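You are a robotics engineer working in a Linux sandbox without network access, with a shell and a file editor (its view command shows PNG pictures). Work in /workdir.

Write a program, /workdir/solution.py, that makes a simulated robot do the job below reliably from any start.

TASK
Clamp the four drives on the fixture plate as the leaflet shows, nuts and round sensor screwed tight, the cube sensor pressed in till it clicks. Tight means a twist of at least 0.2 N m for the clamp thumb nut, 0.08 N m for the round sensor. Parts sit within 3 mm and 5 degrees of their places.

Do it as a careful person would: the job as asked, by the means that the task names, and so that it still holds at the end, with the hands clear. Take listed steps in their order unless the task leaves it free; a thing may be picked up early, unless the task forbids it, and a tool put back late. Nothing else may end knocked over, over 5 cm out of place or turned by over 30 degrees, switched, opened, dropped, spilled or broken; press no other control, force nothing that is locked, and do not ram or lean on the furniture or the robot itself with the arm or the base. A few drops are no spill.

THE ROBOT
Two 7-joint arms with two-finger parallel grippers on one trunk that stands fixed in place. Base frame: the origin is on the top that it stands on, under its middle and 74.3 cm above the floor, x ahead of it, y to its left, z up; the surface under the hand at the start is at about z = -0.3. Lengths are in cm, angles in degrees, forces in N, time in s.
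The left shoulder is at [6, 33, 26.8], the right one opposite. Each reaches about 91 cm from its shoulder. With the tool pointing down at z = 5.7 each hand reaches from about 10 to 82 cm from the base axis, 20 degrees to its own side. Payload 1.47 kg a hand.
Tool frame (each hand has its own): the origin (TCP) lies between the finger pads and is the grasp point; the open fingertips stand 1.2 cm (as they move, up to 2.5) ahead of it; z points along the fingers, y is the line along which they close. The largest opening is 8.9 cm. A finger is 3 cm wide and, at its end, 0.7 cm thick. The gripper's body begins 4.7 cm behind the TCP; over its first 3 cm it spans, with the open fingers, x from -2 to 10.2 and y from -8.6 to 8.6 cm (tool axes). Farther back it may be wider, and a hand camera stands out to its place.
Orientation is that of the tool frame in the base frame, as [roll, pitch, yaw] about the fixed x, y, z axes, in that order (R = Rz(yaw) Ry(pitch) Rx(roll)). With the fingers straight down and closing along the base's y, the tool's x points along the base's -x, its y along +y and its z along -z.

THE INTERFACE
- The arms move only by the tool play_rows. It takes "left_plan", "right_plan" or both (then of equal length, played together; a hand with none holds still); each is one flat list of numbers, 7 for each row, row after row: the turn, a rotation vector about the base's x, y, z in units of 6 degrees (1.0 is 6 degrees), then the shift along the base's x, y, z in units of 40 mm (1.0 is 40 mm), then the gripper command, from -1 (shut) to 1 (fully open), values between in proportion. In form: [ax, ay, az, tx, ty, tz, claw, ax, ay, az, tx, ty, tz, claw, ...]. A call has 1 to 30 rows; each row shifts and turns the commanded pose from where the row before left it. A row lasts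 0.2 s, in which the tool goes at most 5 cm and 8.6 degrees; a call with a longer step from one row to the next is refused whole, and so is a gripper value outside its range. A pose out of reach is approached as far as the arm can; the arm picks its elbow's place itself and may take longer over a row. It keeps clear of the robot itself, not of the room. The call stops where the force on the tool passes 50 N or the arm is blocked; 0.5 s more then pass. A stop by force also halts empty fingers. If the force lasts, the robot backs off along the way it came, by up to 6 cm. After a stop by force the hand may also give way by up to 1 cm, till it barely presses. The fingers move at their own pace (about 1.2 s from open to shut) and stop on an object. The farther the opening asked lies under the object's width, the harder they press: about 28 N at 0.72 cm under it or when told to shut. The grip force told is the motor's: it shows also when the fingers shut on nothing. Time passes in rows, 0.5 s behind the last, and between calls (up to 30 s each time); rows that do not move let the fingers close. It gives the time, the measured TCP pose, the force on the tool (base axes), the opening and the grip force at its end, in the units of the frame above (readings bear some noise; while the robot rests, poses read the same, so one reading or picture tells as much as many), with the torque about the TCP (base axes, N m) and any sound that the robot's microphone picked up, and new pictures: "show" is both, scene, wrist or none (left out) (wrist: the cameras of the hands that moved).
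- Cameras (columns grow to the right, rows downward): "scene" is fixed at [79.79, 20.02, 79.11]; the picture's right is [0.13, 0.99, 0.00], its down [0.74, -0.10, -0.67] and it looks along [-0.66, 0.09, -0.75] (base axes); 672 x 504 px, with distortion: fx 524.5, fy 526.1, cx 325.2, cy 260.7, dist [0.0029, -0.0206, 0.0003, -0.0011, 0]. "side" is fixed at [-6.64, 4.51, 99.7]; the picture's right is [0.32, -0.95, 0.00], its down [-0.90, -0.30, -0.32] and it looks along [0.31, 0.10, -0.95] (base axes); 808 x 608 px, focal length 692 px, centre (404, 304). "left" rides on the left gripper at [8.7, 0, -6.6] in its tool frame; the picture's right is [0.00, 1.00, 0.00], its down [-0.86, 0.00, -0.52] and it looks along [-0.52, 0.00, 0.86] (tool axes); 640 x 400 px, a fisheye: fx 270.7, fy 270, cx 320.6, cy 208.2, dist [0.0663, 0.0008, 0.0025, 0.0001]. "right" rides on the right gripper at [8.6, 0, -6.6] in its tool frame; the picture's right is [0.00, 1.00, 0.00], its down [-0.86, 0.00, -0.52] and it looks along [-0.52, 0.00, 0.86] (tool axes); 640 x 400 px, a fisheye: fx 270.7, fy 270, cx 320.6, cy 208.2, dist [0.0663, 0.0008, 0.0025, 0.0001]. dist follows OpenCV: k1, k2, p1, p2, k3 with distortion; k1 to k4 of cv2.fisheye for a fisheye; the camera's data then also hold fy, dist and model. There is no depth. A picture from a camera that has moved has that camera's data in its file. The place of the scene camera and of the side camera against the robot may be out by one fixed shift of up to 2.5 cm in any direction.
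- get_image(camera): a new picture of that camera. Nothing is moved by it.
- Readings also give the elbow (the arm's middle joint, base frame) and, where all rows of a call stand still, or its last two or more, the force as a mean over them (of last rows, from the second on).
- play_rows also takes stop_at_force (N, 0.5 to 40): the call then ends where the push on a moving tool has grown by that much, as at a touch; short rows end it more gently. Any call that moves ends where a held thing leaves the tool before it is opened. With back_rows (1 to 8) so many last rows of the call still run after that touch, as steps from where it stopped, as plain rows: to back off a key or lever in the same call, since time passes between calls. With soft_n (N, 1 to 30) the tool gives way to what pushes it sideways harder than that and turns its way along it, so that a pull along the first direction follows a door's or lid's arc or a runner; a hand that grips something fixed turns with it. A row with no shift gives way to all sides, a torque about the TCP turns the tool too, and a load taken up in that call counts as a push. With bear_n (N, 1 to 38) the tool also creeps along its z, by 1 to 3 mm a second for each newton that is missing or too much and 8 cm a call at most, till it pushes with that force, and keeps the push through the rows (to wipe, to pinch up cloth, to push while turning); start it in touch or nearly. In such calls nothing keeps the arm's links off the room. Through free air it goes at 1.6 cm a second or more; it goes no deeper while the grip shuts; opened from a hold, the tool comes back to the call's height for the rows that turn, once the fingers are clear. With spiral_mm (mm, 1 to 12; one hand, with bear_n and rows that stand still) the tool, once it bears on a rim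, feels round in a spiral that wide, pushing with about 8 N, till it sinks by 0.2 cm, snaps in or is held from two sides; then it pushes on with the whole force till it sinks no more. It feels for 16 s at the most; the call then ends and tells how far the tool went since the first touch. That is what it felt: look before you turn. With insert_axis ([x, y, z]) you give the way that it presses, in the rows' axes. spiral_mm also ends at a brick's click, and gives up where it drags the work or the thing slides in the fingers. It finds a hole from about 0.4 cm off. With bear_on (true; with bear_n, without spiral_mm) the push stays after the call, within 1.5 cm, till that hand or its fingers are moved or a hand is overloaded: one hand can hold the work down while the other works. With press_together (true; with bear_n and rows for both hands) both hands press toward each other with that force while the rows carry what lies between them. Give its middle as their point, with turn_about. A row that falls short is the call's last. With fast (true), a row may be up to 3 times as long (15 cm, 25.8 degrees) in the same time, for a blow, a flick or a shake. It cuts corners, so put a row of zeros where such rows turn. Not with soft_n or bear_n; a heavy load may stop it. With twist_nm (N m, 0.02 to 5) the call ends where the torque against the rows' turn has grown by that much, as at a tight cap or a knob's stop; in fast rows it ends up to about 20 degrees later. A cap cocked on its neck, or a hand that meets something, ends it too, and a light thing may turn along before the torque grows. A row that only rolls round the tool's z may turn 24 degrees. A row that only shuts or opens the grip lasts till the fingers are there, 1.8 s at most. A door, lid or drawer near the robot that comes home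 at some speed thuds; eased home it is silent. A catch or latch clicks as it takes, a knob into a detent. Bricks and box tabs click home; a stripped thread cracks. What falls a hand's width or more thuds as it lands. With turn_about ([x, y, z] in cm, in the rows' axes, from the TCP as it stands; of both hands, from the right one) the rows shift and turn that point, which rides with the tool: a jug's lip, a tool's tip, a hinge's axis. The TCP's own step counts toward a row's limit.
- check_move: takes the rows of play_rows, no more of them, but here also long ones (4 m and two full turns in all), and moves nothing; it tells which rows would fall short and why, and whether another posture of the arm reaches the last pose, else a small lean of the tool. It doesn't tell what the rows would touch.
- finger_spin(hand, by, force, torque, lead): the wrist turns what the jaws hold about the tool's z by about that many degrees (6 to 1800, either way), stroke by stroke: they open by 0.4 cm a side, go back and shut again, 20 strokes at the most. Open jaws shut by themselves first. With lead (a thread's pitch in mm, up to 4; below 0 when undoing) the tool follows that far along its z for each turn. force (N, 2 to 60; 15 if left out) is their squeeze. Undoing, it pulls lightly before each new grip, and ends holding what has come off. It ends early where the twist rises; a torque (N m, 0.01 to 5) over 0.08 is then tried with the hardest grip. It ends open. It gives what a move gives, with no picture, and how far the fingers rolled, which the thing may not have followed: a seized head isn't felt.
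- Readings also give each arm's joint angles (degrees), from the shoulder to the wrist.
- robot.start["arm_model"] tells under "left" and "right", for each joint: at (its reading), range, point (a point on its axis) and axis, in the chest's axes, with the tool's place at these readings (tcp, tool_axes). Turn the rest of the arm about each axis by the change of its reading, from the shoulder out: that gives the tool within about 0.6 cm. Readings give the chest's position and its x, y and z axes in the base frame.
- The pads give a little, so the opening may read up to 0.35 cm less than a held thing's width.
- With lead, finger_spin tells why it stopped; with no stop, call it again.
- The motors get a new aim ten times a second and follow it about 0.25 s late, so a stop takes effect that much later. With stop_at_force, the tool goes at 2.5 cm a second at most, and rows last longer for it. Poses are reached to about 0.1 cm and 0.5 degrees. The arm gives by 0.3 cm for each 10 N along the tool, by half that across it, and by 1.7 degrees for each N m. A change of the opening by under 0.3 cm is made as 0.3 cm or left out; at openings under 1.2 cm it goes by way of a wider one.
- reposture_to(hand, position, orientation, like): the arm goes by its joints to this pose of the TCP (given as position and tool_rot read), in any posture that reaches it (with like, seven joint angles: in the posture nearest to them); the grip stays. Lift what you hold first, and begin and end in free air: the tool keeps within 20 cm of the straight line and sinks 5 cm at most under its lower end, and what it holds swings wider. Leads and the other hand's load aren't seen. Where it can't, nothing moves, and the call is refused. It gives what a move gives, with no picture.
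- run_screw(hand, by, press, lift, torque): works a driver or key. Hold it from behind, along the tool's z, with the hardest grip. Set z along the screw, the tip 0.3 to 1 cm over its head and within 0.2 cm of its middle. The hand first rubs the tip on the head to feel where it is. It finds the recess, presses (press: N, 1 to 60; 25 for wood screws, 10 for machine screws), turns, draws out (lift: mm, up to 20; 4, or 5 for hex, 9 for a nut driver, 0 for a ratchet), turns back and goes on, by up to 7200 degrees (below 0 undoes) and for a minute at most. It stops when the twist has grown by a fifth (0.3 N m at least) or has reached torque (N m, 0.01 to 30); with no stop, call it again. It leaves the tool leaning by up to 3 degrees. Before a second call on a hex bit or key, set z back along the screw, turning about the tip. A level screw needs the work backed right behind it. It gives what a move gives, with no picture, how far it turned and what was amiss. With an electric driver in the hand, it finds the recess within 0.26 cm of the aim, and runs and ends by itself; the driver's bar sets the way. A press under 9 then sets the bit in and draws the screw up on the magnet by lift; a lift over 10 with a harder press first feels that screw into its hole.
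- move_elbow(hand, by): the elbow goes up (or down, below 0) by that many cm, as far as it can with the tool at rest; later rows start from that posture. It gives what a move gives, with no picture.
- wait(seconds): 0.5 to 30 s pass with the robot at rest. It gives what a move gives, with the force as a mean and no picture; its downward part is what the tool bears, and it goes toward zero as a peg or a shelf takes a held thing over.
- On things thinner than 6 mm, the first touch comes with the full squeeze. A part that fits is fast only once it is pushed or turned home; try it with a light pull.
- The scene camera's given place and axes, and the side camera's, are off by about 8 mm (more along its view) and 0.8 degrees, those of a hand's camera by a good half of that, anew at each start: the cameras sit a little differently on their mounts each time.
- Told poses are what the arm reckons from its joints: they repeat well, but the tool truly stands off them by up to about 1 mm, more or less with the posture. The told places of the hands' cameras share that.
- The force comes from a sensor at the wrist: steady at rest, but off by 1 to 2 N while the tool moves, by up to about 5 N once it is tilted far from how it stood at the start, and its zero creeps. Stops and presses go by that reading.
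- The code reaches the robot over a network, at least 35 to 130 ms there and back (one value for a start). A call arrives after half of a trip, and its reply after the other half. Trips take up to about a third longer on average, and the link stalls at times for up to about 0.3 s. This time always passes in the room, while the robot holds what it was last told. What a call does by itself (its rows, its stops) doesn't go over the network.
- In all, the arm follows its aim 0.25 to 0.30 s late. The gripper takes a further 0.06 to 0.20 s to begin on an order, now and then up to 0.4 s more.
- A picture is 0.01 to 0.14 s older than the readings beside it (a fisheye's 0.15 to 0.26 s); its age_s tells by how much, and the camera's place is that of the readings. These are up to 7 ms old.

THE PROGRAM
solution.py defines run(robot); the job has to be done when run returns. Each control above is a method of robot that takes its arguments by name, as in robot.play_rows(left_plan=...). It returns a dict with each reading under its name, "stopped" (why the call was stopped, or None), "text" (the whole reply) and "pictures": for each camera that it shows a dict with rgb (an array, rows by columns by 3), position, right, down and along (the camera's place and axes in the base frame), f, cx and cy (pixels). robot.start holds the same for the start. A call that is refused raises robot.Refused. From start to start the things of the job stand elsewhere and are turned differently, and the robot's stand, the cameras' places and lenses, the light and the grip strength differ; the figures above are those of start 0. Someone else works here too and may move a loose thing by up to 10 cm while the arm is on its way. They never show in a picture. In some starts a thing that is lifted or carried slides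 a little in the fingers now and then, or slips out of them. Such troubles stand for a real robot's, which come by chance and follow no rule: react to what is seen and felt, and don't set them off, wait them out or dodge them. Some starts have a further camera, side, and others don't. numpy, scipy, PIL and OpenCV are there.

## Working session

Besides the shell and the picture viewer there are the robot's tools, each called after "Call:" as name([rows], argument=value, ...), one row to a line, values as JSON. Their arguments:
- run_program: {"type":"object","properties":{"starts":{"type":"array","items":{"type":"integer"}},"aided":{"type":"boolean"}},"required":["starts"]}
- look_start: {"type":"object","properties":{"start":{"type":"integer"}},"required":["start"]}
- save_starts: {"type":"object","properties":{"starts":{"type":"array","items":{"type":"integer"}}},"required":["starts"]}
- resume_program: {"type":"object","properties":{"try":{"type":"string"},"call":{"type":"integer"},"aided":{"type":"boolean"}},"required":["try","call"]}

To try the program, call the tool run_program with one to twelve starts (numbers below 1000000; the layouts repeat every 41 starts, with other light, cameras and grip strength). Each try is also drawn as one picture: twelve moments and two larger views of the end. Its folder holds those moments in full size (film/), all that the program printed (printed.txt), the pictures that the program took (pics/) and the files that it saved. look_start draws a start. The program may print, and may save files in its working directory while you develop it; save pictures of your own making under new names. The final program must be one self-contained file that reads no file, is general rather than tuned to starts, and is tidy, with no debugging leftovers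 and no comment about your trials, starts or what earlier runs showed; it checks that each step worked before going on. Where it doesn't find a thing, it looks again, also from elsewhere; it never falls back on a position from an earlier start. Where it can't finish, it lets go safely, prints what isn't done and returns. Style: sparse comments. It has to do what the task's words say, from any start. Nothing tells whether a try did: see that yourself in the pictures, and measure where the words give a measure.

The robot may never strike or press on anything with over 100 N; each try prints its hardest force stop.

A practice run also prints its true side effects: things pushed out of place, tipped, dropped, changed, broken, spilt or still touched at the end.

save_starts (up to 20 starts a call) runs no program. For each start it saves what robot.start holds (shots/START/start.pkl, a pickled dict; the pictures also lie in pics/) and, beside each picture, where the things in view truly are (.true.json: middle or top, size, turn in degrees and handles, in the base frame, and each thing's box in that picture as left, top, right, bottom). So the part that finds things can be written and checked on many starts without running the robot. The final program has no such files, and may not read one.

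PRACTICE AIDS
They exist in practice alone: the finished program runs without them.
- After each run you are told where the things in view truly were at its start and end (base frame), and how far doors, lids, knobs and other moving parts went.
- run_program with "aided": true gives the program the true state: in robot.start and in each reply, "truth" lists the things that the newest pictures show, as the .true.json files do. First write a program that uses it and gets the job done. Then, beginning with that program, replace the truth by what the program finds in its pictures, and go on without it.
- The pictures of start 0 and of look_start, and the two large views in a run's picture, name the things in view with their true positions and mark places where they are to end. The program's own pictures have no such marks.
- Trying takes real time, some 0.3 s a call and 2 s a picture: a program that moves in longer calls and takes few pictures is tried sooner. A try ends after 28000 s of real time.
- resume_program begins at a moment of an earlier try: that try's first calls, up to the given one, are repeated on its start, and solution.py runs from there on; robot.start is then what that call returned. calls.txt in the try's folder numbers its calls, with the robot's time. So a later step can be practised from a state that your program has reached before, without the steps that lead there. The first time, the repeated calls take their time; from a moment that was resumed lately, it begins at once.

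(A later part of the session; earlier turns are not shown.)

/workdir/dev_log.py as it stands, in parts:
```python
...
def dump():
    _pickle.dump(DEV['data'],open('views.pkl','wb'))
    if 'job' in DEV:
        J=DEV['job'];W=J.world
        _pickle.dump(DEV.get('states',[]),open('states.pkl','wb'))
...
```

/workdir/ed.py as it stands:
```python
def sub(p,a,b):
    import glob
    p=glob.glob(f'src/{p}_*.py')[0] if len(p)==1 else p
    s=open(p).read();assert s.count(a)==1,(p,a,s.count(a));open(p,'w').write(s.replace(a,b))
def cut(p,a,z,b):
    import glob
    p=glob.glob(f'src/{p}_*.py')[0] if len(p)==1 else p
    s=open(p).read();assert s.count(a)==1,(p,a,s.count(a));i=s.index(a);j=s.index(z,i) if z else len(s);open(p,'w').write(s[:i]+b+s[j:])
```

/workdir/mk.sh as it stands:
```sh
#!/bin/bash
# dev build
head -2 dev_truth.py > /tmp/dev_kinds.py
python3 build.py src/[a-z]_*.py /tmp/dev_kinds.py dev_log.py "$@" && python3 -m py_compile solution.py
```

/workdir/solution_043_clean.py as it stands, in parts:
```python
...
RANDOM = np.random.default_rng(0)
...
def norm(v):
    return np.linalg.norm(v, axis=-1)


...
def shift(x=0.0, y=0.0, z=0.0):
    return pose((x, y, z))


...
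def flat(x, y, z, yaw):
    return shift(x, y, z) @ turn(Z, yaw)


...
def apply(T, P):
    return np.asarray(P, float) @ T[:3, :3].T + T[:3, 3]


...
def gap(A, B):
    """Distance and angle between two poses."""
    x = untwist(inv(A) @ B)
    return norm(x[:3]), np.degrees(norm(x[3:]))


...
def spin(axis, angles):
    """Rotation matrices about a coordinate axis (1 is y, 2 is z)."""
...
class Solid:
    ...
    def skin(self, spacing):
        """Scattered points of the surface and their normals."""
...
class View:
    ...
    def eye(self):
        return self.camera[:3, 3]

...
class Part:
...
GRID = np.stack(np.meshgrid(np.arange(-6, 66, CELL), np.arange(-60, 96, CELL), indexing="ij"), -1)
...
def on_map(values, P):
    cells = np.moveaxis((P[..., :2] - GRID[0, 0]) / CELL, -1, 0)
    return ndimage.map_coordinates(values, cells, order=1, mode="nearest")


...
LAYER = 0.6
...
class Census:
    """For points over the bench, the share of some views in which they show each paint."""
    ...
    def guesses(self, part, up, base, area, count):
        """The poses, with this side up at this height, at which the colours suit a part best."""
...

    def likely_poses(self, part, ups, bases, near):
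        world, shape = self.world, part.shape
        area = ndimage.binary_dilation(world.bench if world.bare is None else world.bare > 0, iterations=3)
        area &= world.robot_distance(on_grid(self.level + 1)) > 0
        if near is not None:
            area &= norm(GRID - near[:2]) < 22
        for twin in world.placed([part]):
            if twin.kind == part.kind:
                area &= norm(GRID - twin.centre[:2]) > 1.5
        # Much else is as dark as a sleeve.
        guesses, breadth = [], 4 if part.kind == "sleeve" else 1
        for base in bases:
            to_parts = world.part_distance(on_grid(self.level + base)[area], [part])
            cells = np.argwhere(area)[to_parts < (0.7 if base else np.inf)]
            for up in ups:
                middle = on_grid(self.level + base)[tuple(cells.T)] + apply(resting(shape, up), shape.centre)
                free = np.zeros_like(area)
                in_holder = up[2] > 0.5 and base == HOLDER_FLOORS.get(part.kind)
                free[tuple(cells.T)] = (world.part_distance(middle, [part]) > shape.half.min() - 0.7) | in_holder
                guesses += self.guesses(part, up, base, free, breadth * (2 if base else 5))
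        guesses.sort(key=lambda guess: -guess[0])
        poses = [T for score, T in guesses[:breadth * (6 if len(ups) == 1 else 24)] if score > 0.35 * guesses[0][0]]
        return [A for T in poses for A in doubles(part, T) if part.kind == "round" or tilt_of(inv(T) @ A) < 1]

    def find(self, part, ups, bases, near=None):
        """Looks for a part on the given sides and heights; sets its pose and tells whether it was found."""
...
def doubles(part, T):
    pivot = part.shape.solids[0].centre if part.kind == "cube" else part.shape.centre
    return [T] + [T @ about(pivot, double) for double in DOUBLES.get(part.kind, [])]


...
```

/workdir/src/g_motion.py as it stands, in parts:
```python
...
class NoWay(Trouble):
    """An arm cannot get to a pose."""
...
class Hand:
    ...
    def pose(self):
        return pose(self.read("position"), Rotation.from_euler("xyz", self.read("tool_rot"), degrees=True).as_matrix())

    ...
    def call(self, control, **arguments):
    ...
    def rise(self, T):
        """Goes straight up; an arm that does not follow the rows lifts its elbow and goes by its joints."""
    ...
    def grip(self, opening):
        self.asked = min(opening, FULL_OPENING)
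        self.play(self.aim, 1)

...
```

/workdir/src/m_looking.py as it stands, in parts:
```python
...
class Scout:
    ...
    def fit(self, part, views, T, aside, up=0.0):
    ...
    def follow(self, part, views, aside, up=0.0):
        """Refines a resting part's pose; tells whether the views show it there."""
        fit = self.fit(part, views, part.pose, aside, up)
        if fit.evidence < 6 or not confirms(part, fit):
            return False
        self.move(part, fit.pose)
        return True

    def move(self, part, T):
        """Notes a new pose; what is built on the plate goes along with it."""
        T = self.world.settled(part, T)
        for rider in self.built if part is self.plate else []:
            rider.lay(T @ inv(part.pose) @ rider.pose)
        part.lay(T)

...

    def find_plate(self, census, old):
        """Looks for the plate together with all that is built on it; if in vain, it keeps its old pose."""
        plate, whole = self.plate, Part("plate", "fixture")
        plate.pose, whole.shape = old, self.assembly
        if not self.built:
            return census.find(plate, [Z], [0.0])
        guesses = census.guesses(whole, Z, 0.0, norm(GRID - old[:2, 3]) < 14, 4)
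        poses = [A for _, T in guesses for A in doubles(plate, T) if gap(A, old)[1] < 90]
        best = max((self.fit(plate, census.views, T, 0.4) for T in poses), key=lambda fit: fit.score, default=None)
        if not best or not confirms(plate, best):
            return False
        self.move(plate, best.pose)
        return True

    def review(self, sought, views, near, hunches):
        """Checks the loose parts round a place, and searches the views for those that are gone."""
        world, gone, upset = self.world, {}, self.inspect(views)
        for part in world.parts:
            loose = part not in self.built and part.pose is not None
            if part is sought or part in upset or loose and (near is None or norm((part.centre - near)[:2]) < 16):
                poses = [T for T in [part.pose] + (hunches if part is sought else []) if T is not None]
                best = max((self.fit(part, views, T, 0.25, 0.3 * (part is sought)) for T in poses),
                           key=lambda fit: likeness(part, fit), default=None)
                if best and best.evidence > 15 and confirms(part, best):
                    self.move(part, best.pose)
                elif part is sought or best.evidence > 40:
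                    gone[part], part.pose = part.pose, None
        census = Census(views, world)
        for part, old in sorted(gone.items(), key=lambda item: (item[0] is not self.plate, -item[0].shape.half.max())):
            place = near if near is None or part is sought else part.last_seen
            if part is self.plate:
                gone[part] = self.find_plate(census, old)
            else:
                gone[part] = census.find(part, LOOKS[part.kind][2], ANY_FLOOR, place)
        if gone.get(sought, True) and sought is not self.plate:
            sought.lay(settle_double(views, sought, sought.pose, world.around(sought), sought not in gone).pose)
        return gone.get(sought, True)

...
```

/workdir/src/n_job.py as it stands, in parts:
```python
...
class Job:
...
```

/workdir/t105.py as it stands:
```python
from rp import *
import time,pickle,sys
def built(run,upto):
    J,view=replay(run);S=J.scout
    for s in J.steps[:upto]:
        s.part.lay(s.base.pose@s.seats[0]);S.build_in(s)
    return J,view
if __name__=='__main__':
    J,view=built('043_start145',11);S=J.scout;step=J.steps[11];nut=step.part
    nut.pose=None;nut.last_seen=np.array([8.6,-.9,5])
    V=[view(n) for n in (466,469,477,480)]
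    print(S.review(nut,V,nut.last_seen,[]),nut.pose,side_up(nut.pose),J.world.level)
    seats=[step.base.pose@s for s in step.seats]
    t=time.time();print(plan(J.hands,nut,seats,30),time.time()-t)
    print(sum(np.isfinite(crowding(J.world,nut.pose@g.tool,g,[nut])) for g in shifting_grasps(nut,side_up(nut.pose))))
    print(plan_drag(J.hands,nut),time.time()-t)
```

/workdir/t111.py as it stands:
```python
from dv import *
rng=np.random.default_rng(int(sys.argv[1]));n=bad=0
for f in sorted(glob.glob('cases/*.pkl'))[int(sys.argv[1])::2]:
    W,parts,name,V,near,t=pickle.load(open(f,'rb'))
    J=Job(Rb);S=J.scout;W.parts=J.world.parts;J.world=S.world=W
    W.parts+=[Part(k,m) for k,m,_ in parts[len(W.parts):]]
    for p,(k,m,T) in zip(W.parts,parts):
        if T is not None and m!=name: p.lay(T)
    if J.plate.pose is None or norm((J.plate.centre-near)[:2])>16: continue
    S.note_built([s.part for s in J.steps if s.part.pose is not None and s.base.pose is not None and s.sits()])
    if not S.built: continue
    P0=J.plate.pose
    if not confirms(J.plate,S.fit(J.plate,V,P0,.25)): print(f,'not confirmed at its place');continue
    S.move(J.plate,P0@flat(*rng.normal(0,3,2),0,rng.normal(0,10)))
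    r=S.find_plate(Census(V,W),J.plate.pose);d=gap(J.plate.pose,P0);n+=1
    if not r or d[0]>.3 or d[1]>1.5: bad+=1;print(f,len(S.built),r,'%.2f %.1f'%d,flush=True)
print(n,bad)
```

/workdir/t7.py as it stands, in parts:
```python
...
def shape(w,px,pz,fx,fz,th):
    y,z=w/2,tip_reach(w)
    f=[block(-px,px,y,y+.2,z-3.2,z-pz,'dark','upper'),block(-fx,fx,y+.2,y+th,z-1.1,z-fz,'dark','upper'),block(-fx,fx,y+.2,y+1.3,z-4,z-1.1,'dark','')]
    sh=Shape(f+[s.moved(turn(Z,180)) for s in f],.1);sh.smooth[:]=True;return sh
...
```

```bash
cd /workdir; export OMP_NUM_THREADS=1; sed -e "s#sorted(glob.glob('cases/\*.pkl'))\[int(sys.argv\[1\])::2\]#['cases/%s.pkl'%a for a in sys.argv[2:]]#" -e '/^    if not r or/d' -e '/^print(n,bad)/d' t111.py > t112.py; cat >> t112.py <<'E'
    whole=Part('plate','');whole.shape=S.assembly;C=Census(V,W);print(f,r,d)
    for sc,T in C.guesses(whole,Z,0.0,norm(GRID-P0[:2,3])<14,5):
        A=min(doubles(J.plate,T),key=lambda A:gap(A,P0)[1]);g=S.fit(J.plate,V,A,.4);h=S.fit(J.plate,V,g.pose,.4)
        print('   %.2f'%sc,'flip'*(A is not T),'%.1f %.1f'%gap(A,P0),'-> %.1f %.1f'%gap(g.pose,P0),'e%.2f p%.2f'%(g.edges,g.paint),'-> %.1f %.1f'%gap(h.pose,P0),'e%.2f p%.2f'%(h.edges,h.paint))
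E
python3 t112.py 0 bar_022-2-79 bar_031-39-102 cube_035-84-104 nut_020-1-8 > /tmp/o1 & python3 t112.py 0 cube_039-99-16 cube_034-78-114 nut_031-43-157 bar_037-80-3 > /tmp/o2; wait; cat /tmp/o1 /tmp/o2 | awk '/^cases/{n=0} n++<4'; sed -n '/^def leeway/,$p' src/d_vision.py | sed -n '1,95p'
```

```text
cases/bar_022-2-79.pkl False (np.float64(0.5471179494520969), np.float64(6.404226504426424))
   0.36 flip 11.2 0.2 -> 11.6 0.5 e0.08 p0.14 -> 11.6 0.7 e0.08 p0.14
   0.34  3.4 37.7 -> 3.2 36.0 e0.12 p0.33 -> 3.2 35.7 e0.12 p0.33
   0.33 flip 8.2 75.2 -> 8.4 76.1 e0.10 p0.18 -> 8.6 77.8 e0.11 p0.18
cases/bar_031-39-102.pkl False (np.float64(1.6375321087825578), np.float64(3.6159505490912363))
   0.50  5.7 10.4 -> 5.2 4.2 e0.16 p0.42 -> 5.0 0.9 e0.22 p0.43
   0.42  7.1 47.9 -> 7.2 46.7 e0.11 p0.20 -> 7.2 46.5 e0.11 p0.20
   0.40 flip 10.4 17.9 -> 10.1 19.1 e0.09 p0.20 -> 10.1 19.8 e0.09 p0.20
cases/cube_035-84-104.pkl False (np.float64(4.83491532664132), np.float64(7.0373523580628925))
   0.38  1.5 23.5 -> 1.7 22.6 e0.18 p0.36 -> 1.7 21.7 e0.18 p0.36
   0.35 flip 1.7 21.5 -> 1.6 21.8 e0.16 p0.33 -> 1.5 20.9 e0.18 p0.35
   0.29 flip 3.1 46.0 -> 2.7 46.1 e0.14 p0.26 -> 2.7 46.8 e0.14 p0.27
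cases/nut_020-1-8.pkl True (np.float64(0.46335551221856086), np.float64(5.6485718290167295))
   0.46 flip 1.2 9.8 -> 0.5 5.6 e0.30 p0.70 -> 0.2 1.1 e0.67 p0.84
   0.42  1.4 35.2 -> 1.4 35.1 e0.16 p0.26 -> 1.1 34.4 e0.16 p0.26
   0.40  4.3 2.3 -> 3.6 2.4 e0.12 p0.21 -> 2.9 0.9 e0.16 p0.26
cases/cube_039-99-16.pkl False (np.float64(0.5471179494520922), np.float64(6.40422650442642))
   0.30 flip 6.2 57.0 -> 6.5 56.5 e0.12 p0.20 -> 6.6 56.1 e0.12 p0.20
   0.28 flip 2.2 4.5 -> 2.6 0.1 e0.30 p0.25 -> 2.6 0.1 e0.30 p0.25
   0.26  9.3 70.5 -> 9.4 71.1 e0.13 p0.18 -> 9.4 71.4 e0.13 p0.17
cases/cube_034-78-114.pkl False (np.float64(1.6375321087825543), np.float64(3.6159505490912314))
   0.47  0.8 13.0 -> 0.9 11.9 e0.24 p0.52 -> 0.3 4.5 e0.33 p0.65
   0.40  1.4 24.5 -> 1.6 21.1 e0.20 p0.36 -> 1.6 20.7 e0.20 p0.37
   0.33 flip 2.8 84.5 -> 2.3 87.2 e0.17 p0.25 -> 2.2 88.7 e0.17 p0.25
cases/nut_031-43-157.pkl True (np.float64(0.10643193802912343), np.float64(3.7912002667694904))
   0.57  0.3 13.4 -> 0.1 3.8 e0.36 p0.85 -> 0.0 0.1 e0.61 p0.90
   0.52  2.4 58.4 -> 2.1 56.8 e0.13 p0.50 -> 2.0 56.3 e0.13 p0.50
   0.51  4.5 69.1 -> 3.8 69.8 e0.12 p0.46 -> 3.6 69.8 e0.12 p0.47
cases/bar_037-80-3.pkl False (np.float64(4.231768305959131), np.float64(0.41325979347202335))
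   0.40  6.0 4.8 -> 6.0 1.5 e0.17 p0.29 -> 6.0 0.9 e0.17 p0.29
   0.36  4.7 57.3 -> 4.7 54.4 e0.14 p0.14 -> 4.6 51.5 e0.14 p0.14
   0.32 flip 6.9 32.7 -> 6.3 34.5 e0.09 p0.19 -> 5.7 34.4 e0.10 p0.22
def leeway(aside, up, tilt, yaw, axes=np.eye(3)):
    """A spread for Fit, from cm and degrees."""
    turns = np.radians(np.r_[np.broadcast_to(tilt, 2), yaw])
    return np.kron(np.eye(2), axes) * np.r_[np.broadcast_to(aside, 2), up, turns]


# ---------------------------------------------------------------- calibrating the hand cameras

def balance_white(views):
    """Gains that give the bench its usual colour."""
    pixels = np.concatenate([cv2.blur(v.rgb, (5, 5))[v.open_area][::23] for v in views]).astype(float)
    r, g, b = np.log(pixels + 8).T
    bench = (b - r > 0.1) & (b - r < 0.8) & (np.abs(b - g - 0.4 * (b - r)) < 0.1) & (pixels[:, 1] > 75)
    tint = b - r
    counts, bins = np.histogram(tint[bench], np.arange(0.1, 0.8, 0.01))
    counts = ndimage.gaussian_filter1d(counts.astype(float), 2.0)
    peaks = np.flatnonzero((counts == ndimage.maximum_filter1d(counts, 9)) & (counts > 0.2 * counts.max()))
    return BENCH_COLOUR / np.median(pixels[bench & (np.abs(tint - bins[peaks[-1]]) < 0.05)], 0)


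def match_views(views):
    """Spots seen in two views: both views' numbers and both sight lines."""
    sift, spots = cv2.SIFT_create(1500, contrastThreshold=0.012, enable_precise_upscale=True), []
    for view in views:
        mask = cv2.erode(np.uint8(view.open_area), np.ones((17, 17)))
        keys, looks = sift.detectAndCompute(cv2.cvtColor(view.rgb, cv2.COLOR_RGB2GRAY), mask)
        small = np.array([k.size < 8 for k in keys])
        rays, looks = view.rays(np.array([k.pt for k in keys])), np.sqrt(looks / looks.sum(1, keepdims=True))
        spots.append((rays[small], looks[small]))
    matches = []
    for i, j in itertools.combinations(range(len(views)), 2):
        (a, looks_a), (b, looks_b) = spots[i], spots[j]
        planes = unit(np.cross(a @ views[i].told[:3, :3].T, views[j].eye - views[i].eye))
        alike = np.where(np.abs(planes @ views[j].told[:3, :3] @ b.T) < 0.07, looks_a @ looks_b.T, 0)
        best, (second, first) = alike.argmax(1), np.partition(alike, -2, 1)[:, -2:].T
        good = (alike.argmax(0)[best] == np.arange(len(a))) & (first > 0.9) & (1 - first < 0.55 * (1 - second))
        matches += [(i, j, *a[k], *b[best[k]]) for k in np.flatnonzero(good)]
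    matches = np.array(matches)
    return matches[:, :2].T.astype(int), np.stack([matches[:, 2:5], matches[:, 5:]])


def adjust_mounts(views, numbers, rays, anchors):
    """Sets each camera's place on its hand so that matched sight lines meet.

    `anchors` has for each hand a point, in the told and in the true camera's axes.
    """
    hands = list(dict.fromkeys(v.hand for v in views))
    owner, told = np.array([hands.index(v.hand) for v in views]), np.array([v.told for v in views])
    prior = np.array([0.3, 0.3, 0.7, 0.007, 0.007, 0.007] * len(hands) + ([0.04] * 3 + [0.0006] * 3) * len(views))
    x, rows = np.zeros(len(prior)), np.arange(numbers.shape[1])

    def lines(nudge):
        moves = x.reshape(-1, 6)
        C = (told @ [twist(m + nudge) for m in moves[owner] + moves[len(hands):]])[numbers]
        return list(zip(C[..., :3, 3], np.einsum("snij,snj->sni", C[..., :3, :3], rays)))

    def miss(first, second):
        na, nb = np.cross(second[0] - first[0], first[1]), np.cross(second[0] - first[0], second[1])
        return (na * second[1]).sum(1) / np.hypot(norm(na), norm(nb)) * views[0].focal[0]

    for blur in (8, 4, 2, 1, 0.6, 0.4, 0.4, 0.4):
        first, second = lines(0)
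        errors, J = miss(first, second), np.zeros((len(rows), len(x)))
        for k, nudge in enumerate(np.eye(6) * 1e-5):
            moved = lines(nudge)
            for view, changed in zip(numbers, (miss(moved[0], second), miss(first, moved[1]))):
                for slot in (owner[view], len(hands) + view):
                    J[rows, 6 * slot + k] += (changed - errors) / 1e-5
        weights = 1 / (1 + (errors / blur) ** 2) ** 2 / blur ** 2
        H, g = J.T @ (J * weights[:, None]) + np.diag(prior ** -2), J.T @ (weights * errors) + x / prior ** 2
        for hand, (given, seen) in anchors.items():
            own = slice(6 * hands.index(hand), 6 * hands.index(hand) + 6)
            A = np.c_[np.eye(3), np.cross(np.eye(3), seen).T] / 0.015
            H[own, own] += A.T @ A
            g[own] += A.T @ (apply(twist(x[own]), seen) - given) / 0.015
        x -= np.linalg.solve(H, g)
    for hand, move in zip(hands, x.reshape(-1, 6)):
        hand.mount = twist(move)


def calibrate(views):
    """Finds both cameras' colour gains and true places."""
    numbers, rays = match_views(views)
    adjust_mounts(views, numbers, rays, {})
    anchors = {}
    for hand in {v.hand for v in views}:
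        own = [v for v in views if v.hand is hand]
        hand.gains = balance_white(own)
        still = copy.copy(own[-1])
        still.rgb, still.fingers = np.mean([v.rgb for v in own], 0), []
        found = Fit([still], pads_shape(hand.opening), still.tool, leeway(0.15, 0.35, 0.1, 0.1, still.tool[:3, :3]))
        if found.edges > 0.6:
            anchors[hand] = (inv(still.told) @ still.tool)[:3, 3], (inv(still.camera) @ found.pose)[:3, 3]
    adjust_mounts(views, numbers, rays, anchors)
```

```bash
cd /workdir; export OMP_NUM_THREADS=1; cat > /tmp/e.py <<'E'
from ed import *
cut('m','    def find_plate','    def review(','''    def find_plate(self, census, old):
        """Looks for the plate together with all that is built on it; if in vain, it keeps its old pose."""
        plate = self.plate
        plate.pose = old
        if not self.built:
            return census.find(plate, [Z], [0.0])
        T = census.best_slide(self.assembly, old)
        for aside in (0.5, 0.4, 0.25):
            T = self.fit(plate, census.views, T, aside).pose
        self.move(plate, T)
        found = self.follow(plate, census.views, 0.15)
        if not found:
            self.move(plate, old)
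        return found

''')
sub('h','''    def likely_poses(''','''    def best_slide(self, shape, T):
        """The pose, slid and turned a little from a given one, that best suits all the colours on top of a shape."""
        x, y, yaw = np.mgrid[-12:12:0.6, -12:12:0.6, -40:41:4].reshape(3, -1)
        turns, slides, scores = spin(2, np.radians(yaw)), np.c_[x, y, 0 * x], 0
        for paint in self.views[0].masks:
            probes = RANDOM.permutation(shape.skin[(shape.skin_paints == paint) & (shape.skin_normals[:, 2] > 0.5)])[:40]
            for point in probes:
                share = self.share(paint, round(point[2] / LAYER))
                scores += on_map(share, apply(T, turns @ point + slides)) / len(probes)
        return T @ flat(*slides[scores.argmax()], yaw[scores.argmax()])

    def likely_poses(''')
E
PYTHONPATH=. python3 /tmp/e.py; timeout 570 python3 t111.py 0 & timeout 570 python3 t111.py 1; wait
```

```text
cases/bar_022-2-79.pkl 9 True 0.14 1.9
cases/bar_025-25-80.pkl 9 True 0.33 0.1
cases/comb_031-43-26.pkl 1 False 1.79 2.6
cases/cube_038-99-121.pkl not confirmed at its place
cases/red_024-13-59.pkl 3 False 3.08 14.2
53 1
57 3
```

```bash
cd /workdir; export OMP_NUM_THREADS=1; cat > t113.py <<'E'
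from t105 import *
J,view=built('043_start145',11);S=J.scout;nut=J.steps[11].part;W=J.world
nut.pose=None;nut.last_seen=np.array([8.6,-.9,8])
pickle.dump([dict(n=464,level=W.level,maps=(W.leaflets,W.bench,W.clutter,W.bare),parts=[(p.kind,p.name,p.pose,p.last_seen) for p in W.parts],
 hands=[(h.name,h.mount,h.gains,np.eye(4),8.9) for h in J.hands],steps=[(s.part in S.built,s.part in S.built or s.fastened) for s in J.steps],tag=nut.name)],open('runs/043_start145/states.pkl','wb'))
E
python3 t113.py; cat > /tmp/exp_rise.py <<'E'
def run(robot):
    job=Job(robot);hand=job.hands[1];hand.grip(3.86)
    hand.call("finger_spin", hand=hand.name, by=360, torque=.3, lead=1.1);hand.aim,hand.asked=hand.pose,hand.opening
    def no(*a,**k): raise NoWay('forced')
    hand.line=no
    hand.rise(shift(z=4.5)@hand.aim)
E
./mk.sh /tmp/exp_rise.py
```

```text
(no output)
```

Call:
resume_program(try="043_start156", call=455)

```text
start 156: the program ran to its end; ended at 988 s after 4 calls; force stops 0; side effects: none; picture: runs/047_start156/film.png
truly, at the start (base frame, cm): fixture plate middle [21.5, 14.0, 4.9], turned 4.0 degrees; comb block middle [42.2, 32.5, 0.8], turned 146.0 degrees; comb block middle [48.7, 9.3, 0.8], turned 91.0 degrees; red test drive middle [24.9, 30.4, 3.4], turned -89.0 degrees; yellow test drive middle [24.8, 35.6, 3.4], turned -89.0 degrees; blue test drive middle [25.0, 27.8, 3.4], turned -89.0 degrees; green test drive middle [24.8, 33.0, 3.4], turned -89.0 degrees; spacer sleeve middle [36.1, -2.2, 3.5], turned -86.0 degrees; spacer sleeve middle [36.5, -7.8, 3.5], turned -86.0 degrees; clamp bar middle [43.1, 18.0, 0.1], turned 88.0 degrees; clamp thumb nut middle [43.8, -2.9, 0.2], turned 48.0 degrees; clamp thumb nut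 middle [35.3, 11.6, 0.2], turned 3.0 degrees; round sensor middle [37.4, 6.0, 0.1], turned 133.0 degrees; cube sensor middle [36.2, 24.4, 0.1], turned -83.0 degrees; drive fixture leaflet middle [61.8, 10.3, 12.6], turned -91.0 degrees; peg board middle [30.1, -5.4, 0.4], turned -86.0 degrees
truly, at the end (base frame, cm): fixture plate middle [21.5, 13.9, 4.9], turned 4.0 degrees; comb block middle [21.2, 18.8, 2.1], turned -176.0 degrees; comb block middle [21.9, 9.0, 2.1], turned 4.0 degrees; red test drive middle [17.6, 13.6, 4.9], turned 4.0 degrees; yellow test drive middle [20.3, 13.8, 4.9], turned 4.0 degrees; blue test drive middle [22.9, 13.9, 4.9], turned 4.0 degrees; green test drive middle [25.4, 14.3, 4.9], turned 4.0 degrees; spacer sleeve middle [14.4, 13.3, 4.7], turned -58.0 degrees; spacer sleeve middle [28.7, 14.4, 4.7], turned -93.0 degrees; clamp bar middle [21.6, 14.0, 9.2], turned 4.0 degrees; clamp thumb nut middle [28.7, 14.5, 11.2], turned 42.0 degrees; clamp thumb nut middle [14.3, 13.4, 10.5], turned -23.0 degrees; round sensor middle [29.3, 9.3, 3.3], turned -80.0 degrees; cube sensor middle [36.2, 24.4, 0.1], turned -83.0 degrees; drive holder middle [24.9, 31.7, 0.5], turned -89.0 degrees; peg board middle [30.1, -5.4, 0.4], turned -86.0 degrees
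```

```bash
cd /workdir; cat runs/047_start156/log.txt; python3 resume.py 043 145 "second thumb nut"
```

```text
   #1 965.7 r play_r1  p[28.69,14.5,13.24] r[-179.9,-0.3,154.1] F[0.0,-0.4,-0.9] T[0.06,0.02,0.01] w3.81/0.0  
   #2 986.2 r finger {by: 360,torque: 0.3,lead: 1.1} p[28.76,14.45,13.12] r[-179.5,0.6,-25.7] F[0.7,0.0,-0.6] T[0.0,0.12,0.01] w3.81/0.0 q[77,17,-14,113,6,50,86] d0 fingers rolled: 360.0 | strokes: 3
TROUBLE forced
   #3 987.2 r move_e {by: 5} p[28.76,14.45,13.12] r[-179.5,0.6,-25.7] F[0.6,0.0,-0.6] T[0.0,0.1,0.0] w3.81/0.0  right hand out of reach, approached as far as the arm can: row 1
   #4 988.1 r repost  p[28.8,14.44,17.67] r[-179.4,0.5,-25.7] F[0.1,-0.3,-0.9] T[0.04,0.01,0.02] w3.81/0.0 q[71,13,-7,109,2,57,88] d1 
call 464
```

Call:
resume_program(try="043_start145", call=464, aided=true)

```text
start 145: the program ran to its end; ended at 1605 s after 270 calls; force stops 0; side effects: none; picture: runs/048_start145/film.png
truly, at the start (base frame, cm): fixture plate middle [16.2, 16.9, 5.2], turned -87.0 degrees; comb block middle [28.2, 14.0, 1.1], turned -94.0 degrees; comb block middle [40.3, 10.9, 1.1], turned 75.0 degrees; red test drive middle [23.2, 32.4, 3.7], turned -91.0 degrees; yellow test drive middle [23.3, 37.6, 3.7], turned -91.0 degrees; blue test drive middle [23.2, 29.8, 3.7], turned -91.0 degrees; green test drive middle [23.3, 35.0, 3.7], turned -91.0 degrees; spacer sleeve middle [21.8, 2.0, 3.8], turned -83.0 degrees; spacer sleeve middle [22.4, -3.6, 3.8], turned -83.0 degrees; clamp bar middle [34.3, 18.3, 0.4], turned -89.0 degrees; clamp thumb nut middle [8.6, -0.9, 1.1], turned -107.0 degrees; clamp thumb nut middle [40.7, -8.6, 0.5], turned 97.0 degrees; round sensor middle [34.1, -2.9, 0.4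], turned 126.0 degrees; cube sensor middle [28.6, -4.1, 0.4], turned 165.0 degrees; drive fixture leaflet middle [54.5, 15.2, 12.9], turned -91.0 degrees; memory strip middle [24.3, -14.7, 1.7], turned -1.0 degrees
truly, at the end (base frame, cm): fixture plate middle [16.1, 16.9, 5.2], turned -88.0 degrees; comb block middle [11.2, 16.7, 2.4], turned -87.0 degrees; comb block middle [21.0, 17.1, 2.4], turned 92.0 degrees; red test drive middle [15.8, 20.7, 5.2], turned -87.0 degrees; yellow test drive middle [16.1, 18.2, 5.2], turned -87.0 degrees; blue test drive middle [16.1, 15.6, 5.2], turned -87.0 degrees; green test drive middle [16.1, 13.0, 5.2], turned -88.0 degrees; spacer sleeve middle [15.7, 24.0, 5.0], turned -58.0 degrees; spacer sleeve middle [16.4, 9.6, 5.0], turned -87.0 degrees; clamp bar middle [16.0, 16.8, 9.5], turned -88.0 degrees; clamp thumb nut middle [16.4, 9.7, 10.8], turned 79.0 degrees; clamp thumb nut middle [15.8, 24.1, 10.8], turned 63.0 degrees; round sensor middle [11.2, 9.3, 3.6], turned -112.0 degrees; cube sensor middle [16.0, 16.8, 11.0], turned 93.0 degrees
Trying again: the second thumb nut did not stay as it was set down.
The fixture is built.
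```

```bash
cd /workdir; cp solution_043_clean.py solution.py; grep -v "^   #" runs/048_start145/log.txt | grep -v "fit v.* \(fixture\|rack\|board\|cube\)" | cut -c1-170 | head -50; grep -n "play_r1 " runs/048_start145/log.txt | cut -c1-150 | head -12
```

```text
STEP second thumb nut call 464 t 1088.0
LOCATE second thumb nut
   REFUSED reposture_to reposture_to was refused (it found no way there; nothing moved) [109. -24. -14. 146.   0.  57. -84.] [ 1.5 -0.9 19.3]
   REFUSED reposture_to reposture_to was refused (it found no way there; nothing moved) [109. -24. -14. 146.   0.  57. -84.] [ 1.5 -0.9 19.3]
   REFUSED reposture_to reposture_to was refused (it found no way there; nothing moved) [109. -24. -14. 146.   0.  57. -84.] [ 1.5 -0.9 19.3]
   REFUSED reposture_to reposture_to was refused (it found no way there; nothing moved) [108. -23. -14. 145.  -0.  56. -74.] [ 2.3 -1.8 19.3]
   REFUSED reposture_to reposture_to was refused (it found no way there; nothing moved) [108. -23. -14. 145.  -0.  56. -74.] [ 2.3 -1.8 19.3]
   REFUSED reposture_to reposture_to was refused (it found no way there; nothing moved) [109. -24. -14. 146.   0.  57. -84.] [ 1.5 -0.9 19.3]
   REFUSED reposture_to reposture_to was refused (it found no way there; nothing moved) [107. -23. -13. 145.   0.  56. -77.] [ 2.1 -1.6 19.4]
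   REFUSED reposture_to reposture_to was refused (it found no way there; nothing moved) [109. -24. -14. 146.   0.  57. -84.] [ 1.5 -0.9 19.3]
   REFUSED reposture_to reposture_to was refused (it found no way there; nothing moved) [107. -23. -13. 145.   0.  56. -77.] [ 2.1 -1.6 19.4]
   REFUSED reposture_to reposture_to was refused (it found no way there; nothing moved) [ 93. -23.   1. 146.   7.  57. -90.] [ 1.5 -0.9 19.3]
   REFUSED reposture_to reposture_to was refused (it found no way there; nothing moved) [ 99. -22.  -5. 145.   4.  56. -80.] [ 2.1 -1.6 19.4]
   REFUSED reposture_to reposture_to was refused (it found no way there; nothing moved) [ 99. -22.  -5. 145.   4.  56. -80.] [ 2.1 -1.6 19.4]
   REFUSED reposture_to reposture_to was refused (it found no way there; nothing moved) [ 93. -23.   1. 146.   7.  57. -90.] [ 1.5 -0.9 19.3]
   REFUSED reposture_to reposture_to was refused (it found no way there; nothing moved) [ 98. -23.  -4. 145.   4.  56. -82.] [ 1.9 -1.4 19.5]
   REFUSED reposture_to reposture_to was refused (it found no way there; nothing moved) [101. -23.  -7. 145.   3.  56. -78.] [ 2.1 -1.6 19.5]
   REFUSED reposture_to reposture_to was refused (it found no way there; nothing moved) [ 93. -23.   1. 146.   7.  57. -90.] [ 1.5 -0.9 19.3]
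   REFUSED reposture_to reposture_to was refused (it found no way there; nothing moved) [ 98. -23.  -4. 145.   4.  56. -82.] [ 1.9 -1.4 19.5]
   REFUSED reposture_to reposture_to was refused (it found no way there; nothing moved) [101. -23.  -7. 145.   3.  56. -78.] [ 2.1 -1.6 19.5]
   REFUSED reposture_to reposture_to was refused (it found no way there; nothing moved) [ 77. -24.  16. 145.  15.  58. -96.] [ 1.5 -0.9 19.3]
   REFUSED reposture_to reposture_to was refused (it found no way there; nothing moved) [ 90. -23.   3. 145.   8.  57. -85.] [ 1.9 -1.4 19.8]
   REFUSED reposture_to reposture_to was refused (it found no way there; nothing moved) [ 97. -23.  -3. 145.   5.  56. -79.] [ 2.1 -1.6 19.7]
   REFUSED reposture_to reposture_to was refused (it found no way there; nothing moved) [ 77. -24.  16. 145.  15.  58. -96.] [ 1.5 -0.9 19.3]
   REFUSED reposture_to reposture_to was refused (it found no way there; nothing moved) [ 90. -23.   3. 145.   8.  57. -85.] [ 1.9 -1.4 19.8]
   REFUSED reposture_to reposture_to was refused (it found no way there; nothing moved) [ 97. -23.  -3. 145.   5.  56. -79.] [ 2.1 -1.6 19.7]
   REFUSED reposture_to reposture_to was refused (it found no way there; nothing moved) [ 77. -24.  16. 145.  15.  58. -96.] [ 1.5 -0.9 19.3]
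   REFUSED reposture_to reposture_to was refused (it found no way there; nothing moved) [ 90. -23.   3. 145.   8.  57. -85.] [ 1.9 -1.4 19.8]
   REFUSED reposture_to reposture_to was refused (it found no way there; nothing moved) [ 97. -23.  -3. 145.   5.  56. -79.] [ 2.1 -1.6 19.7]
   REFUSED reposture_to reposture_to was refused (it found no way there; nothing moved) [135. -30. -38. 145. -14.  58. -72.] [ 1.5 -0.9 19.3]
   REFUSED reposture_to reposture_to was refused (it found no way there; nothing moved) [119. -26. -24. 145.  -6.  57. -73.] [ 2.1 -1.4 20.1]
   REFUSED reposture_to reposture_to was refused (it found no way there; nothing moved) [111. -24. -17. 145.  -3.  56. -73.] [ 2.2 -1.6 20. ]
   REFUSED reposture_to reposture_to was refused (it found no way there; nothing moved) [135. -30. -38. 145. -14.  58. -72.] [ 1.5 -0.9 19.3]
   REFUSED reposture_to reposture_to was refused (it found no way there; nothing moved) [119. -26. -24. 145.  -6.  57. -73.] [ 2.1 -1.4 20.1]
   REFUSED reposture_to reposture_to was refused (it found no way there; nothing moved) [111. -24. -17. 145.  -3.  56. -73.] [ 2.2 -1.6 20. ]
   REFUSED reposture_to reposture_to was refused (it found no way there; nothing moved) [135. -30. -38. 145. -14.  58. -72.] [ 1.5 -0.9 19.3]
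   REFUSED reposture_to reposture_to was refused (it found no way there; nothing moved) [119. -26. -24. 145.  -6.  57. -73.] [ 2.1 -1.4 20.1]
   REFUSED reposture_to reposture_to was refused (it found no way there; nothing moved) [111. -24. -17. 145.  -3.  56. -73.] [ 2.2 -1.6 20. ]
   REFUSED reposture_to reposture_to was refused (it found no way there; nothing moved) [  49.  -31.   41.  144.   29.   63. -108.] [ 1.5 -0.9 19.3]
   REFUSED reposture_to reposture_to was refused (it found no way there; nothing moved) [ 76. -27.  16. 145.  15.  60. -91.] [ 1.8 -1.2 21.3]
   REFUSED reposture_to reposture_to was refused (it found no way there; nothing moved) [ 90. -24.   3. 145.   8.  58. -82.] [ 2.1 -1.5 20.8]
   REFUSED reposture_to reposture_to was refused (it found no way there; nothing moved) [ 97. -23.  -3. 145.   5.  57. -78.] [ 2.2 -1.7 20.2]
   REFUSED reposture_to reposture_to was refused (it found no way there; nothing moved) [  49.  -31.   41.  144.   29.   63. -108.] [ 1.5 -0.9 19.3]
   REFUSED reposture_to reposture_to was refused (it found no way there; nothing moved) [ 76. -27.  16. 145.  15.  60. -91.] [ 1.8 -1.2 21.3]
   REFUSED reposture_to reposture_to was refused (it found no way there; nothing moved) [ 90. -24.   3. 145.   8.  58. -82.] [ 2.1 -1.5 20.8]
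   REFUSED reposture_to reposture_to was refused (it found no way there; nothing moved) [ 97. -23.  -3. 145.   5.  57. -78.] [ 2.2 -1.7 20.2]
   REFUSED reposture_to reposture_to was refused (it found no way there; nothing moved) [  49.  -31.   41.  144.   29.   63. -108.] [ 1.5 -0.9 19.3]
   REFUSED reposture_to reposture_to was refused (it found no way there; nothing moved) [ 76. -27.  16. 145.  15.  60. -91.] [ 1.8 -1.2 21.3]
   REFUSED reposture_to reposture_to was refused (it found no way there; nothing moved) [ 90. -24.   3. 145.   8.  58. -82.] [ 2.1 -1.5 20.8]
   REFUSED reposture_to reposture_to was refused (it found no way there; nothing moved) [ 97. -23.  -3. 145.   5.  57. -78.] [ 2.2 -1.7 20.2]
4:   #466 1092.2 l play_r1  p[15.77,-0.85,19.34] r[179.9,-6.1,0.0] F[-0.3,-0.1,-0.5] T[0.01,-0.04,-0.01] w8.87/0.1  
67:   #480 1129.2 r play_r1  p[14.43,-80.76,41.4] r[173.1,-1.0,180.0] F[0.0,-0.9,-0.5] T[0.1,-0.01,-0.02] w3.64/0.1  
78:   #493 1154.4 r play_r1  p[11.77,-2.08,3.35] r[-180.0,12.2,13.5] F[-0.3,-0.3,0.2] T[-0.02,-0.07,0.0] w2.72/28.4  
86:   #503 1170.8 r play_r1 {stop_at_force: 8} p[32.51,4.63,3.94] r[-179.9,5.2,15.2] F[0.0,-0.4,-0.7] T[0.01,-0.02,-0.02] w2.72/27.7  
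89:   #505 1173.6 r play_r1  p[32.44,4.7,2.89] r[-179.9,5.2,15.2] F[-0.5,-0.4,-0.2] T[0.02,-0.09,-0.02] w3.6/0.0  
96:   #511 1182.3 r play_r1  p[39.52,4.84,19.28] r[179.8,-5.9,-0.1] F[-0.3,-0.6,-0.4] T[0.04,-0.07,-0.01] w8.87/0.0  
107:   #523 1201.8 r play_r1  p[25.24,4.83,19.26] r[179.9,-5.8,180.0] F[-0.3,-0.4,-0.4] T[0.02,-0.06,-0.02] w3.88/0.0  
114:   #532 1215.7 r play_r1  p[31.71,5.44,2.68] r[-179.9,34.1,120.1] F[-0.2,-0.3,0.2] T[0.01,-0.01,0.01] w2.55/27.7  
123:   #543 1234.0 r play_r1 {stop_at_force: 8} p[33.39,3.03,3.03] r[179.9,-54.8,120.1] F[-0.4,-0.5,-0.5] T[-0.03,-0.06,-0.09] w2.52/27.9  
126:   #545 1236.9 r play_r1  p[33.37,3.0,2.28] r[179.9,-54.8,120.1] F[-0.1,-0.3,-0.2] T[-0.01,-0.02,-0.05] w3.84/0.1  
131:   #550 1246.4 r play_r1  p[33.39,3.02,16.12] r[179.9,-54.8,120.1] F[-0.2,0.0,-0.4] T[0.0,-0.01,-0.05] w3.84/0.0  
139:   #560 1261.1 r play_r1  p[31.22,6.53,2.68] r[-179.8,33.3,119.6] F[0.3,-0.3,0.4] T[0.01,0.0,0.0] w2.52/27.6  
```

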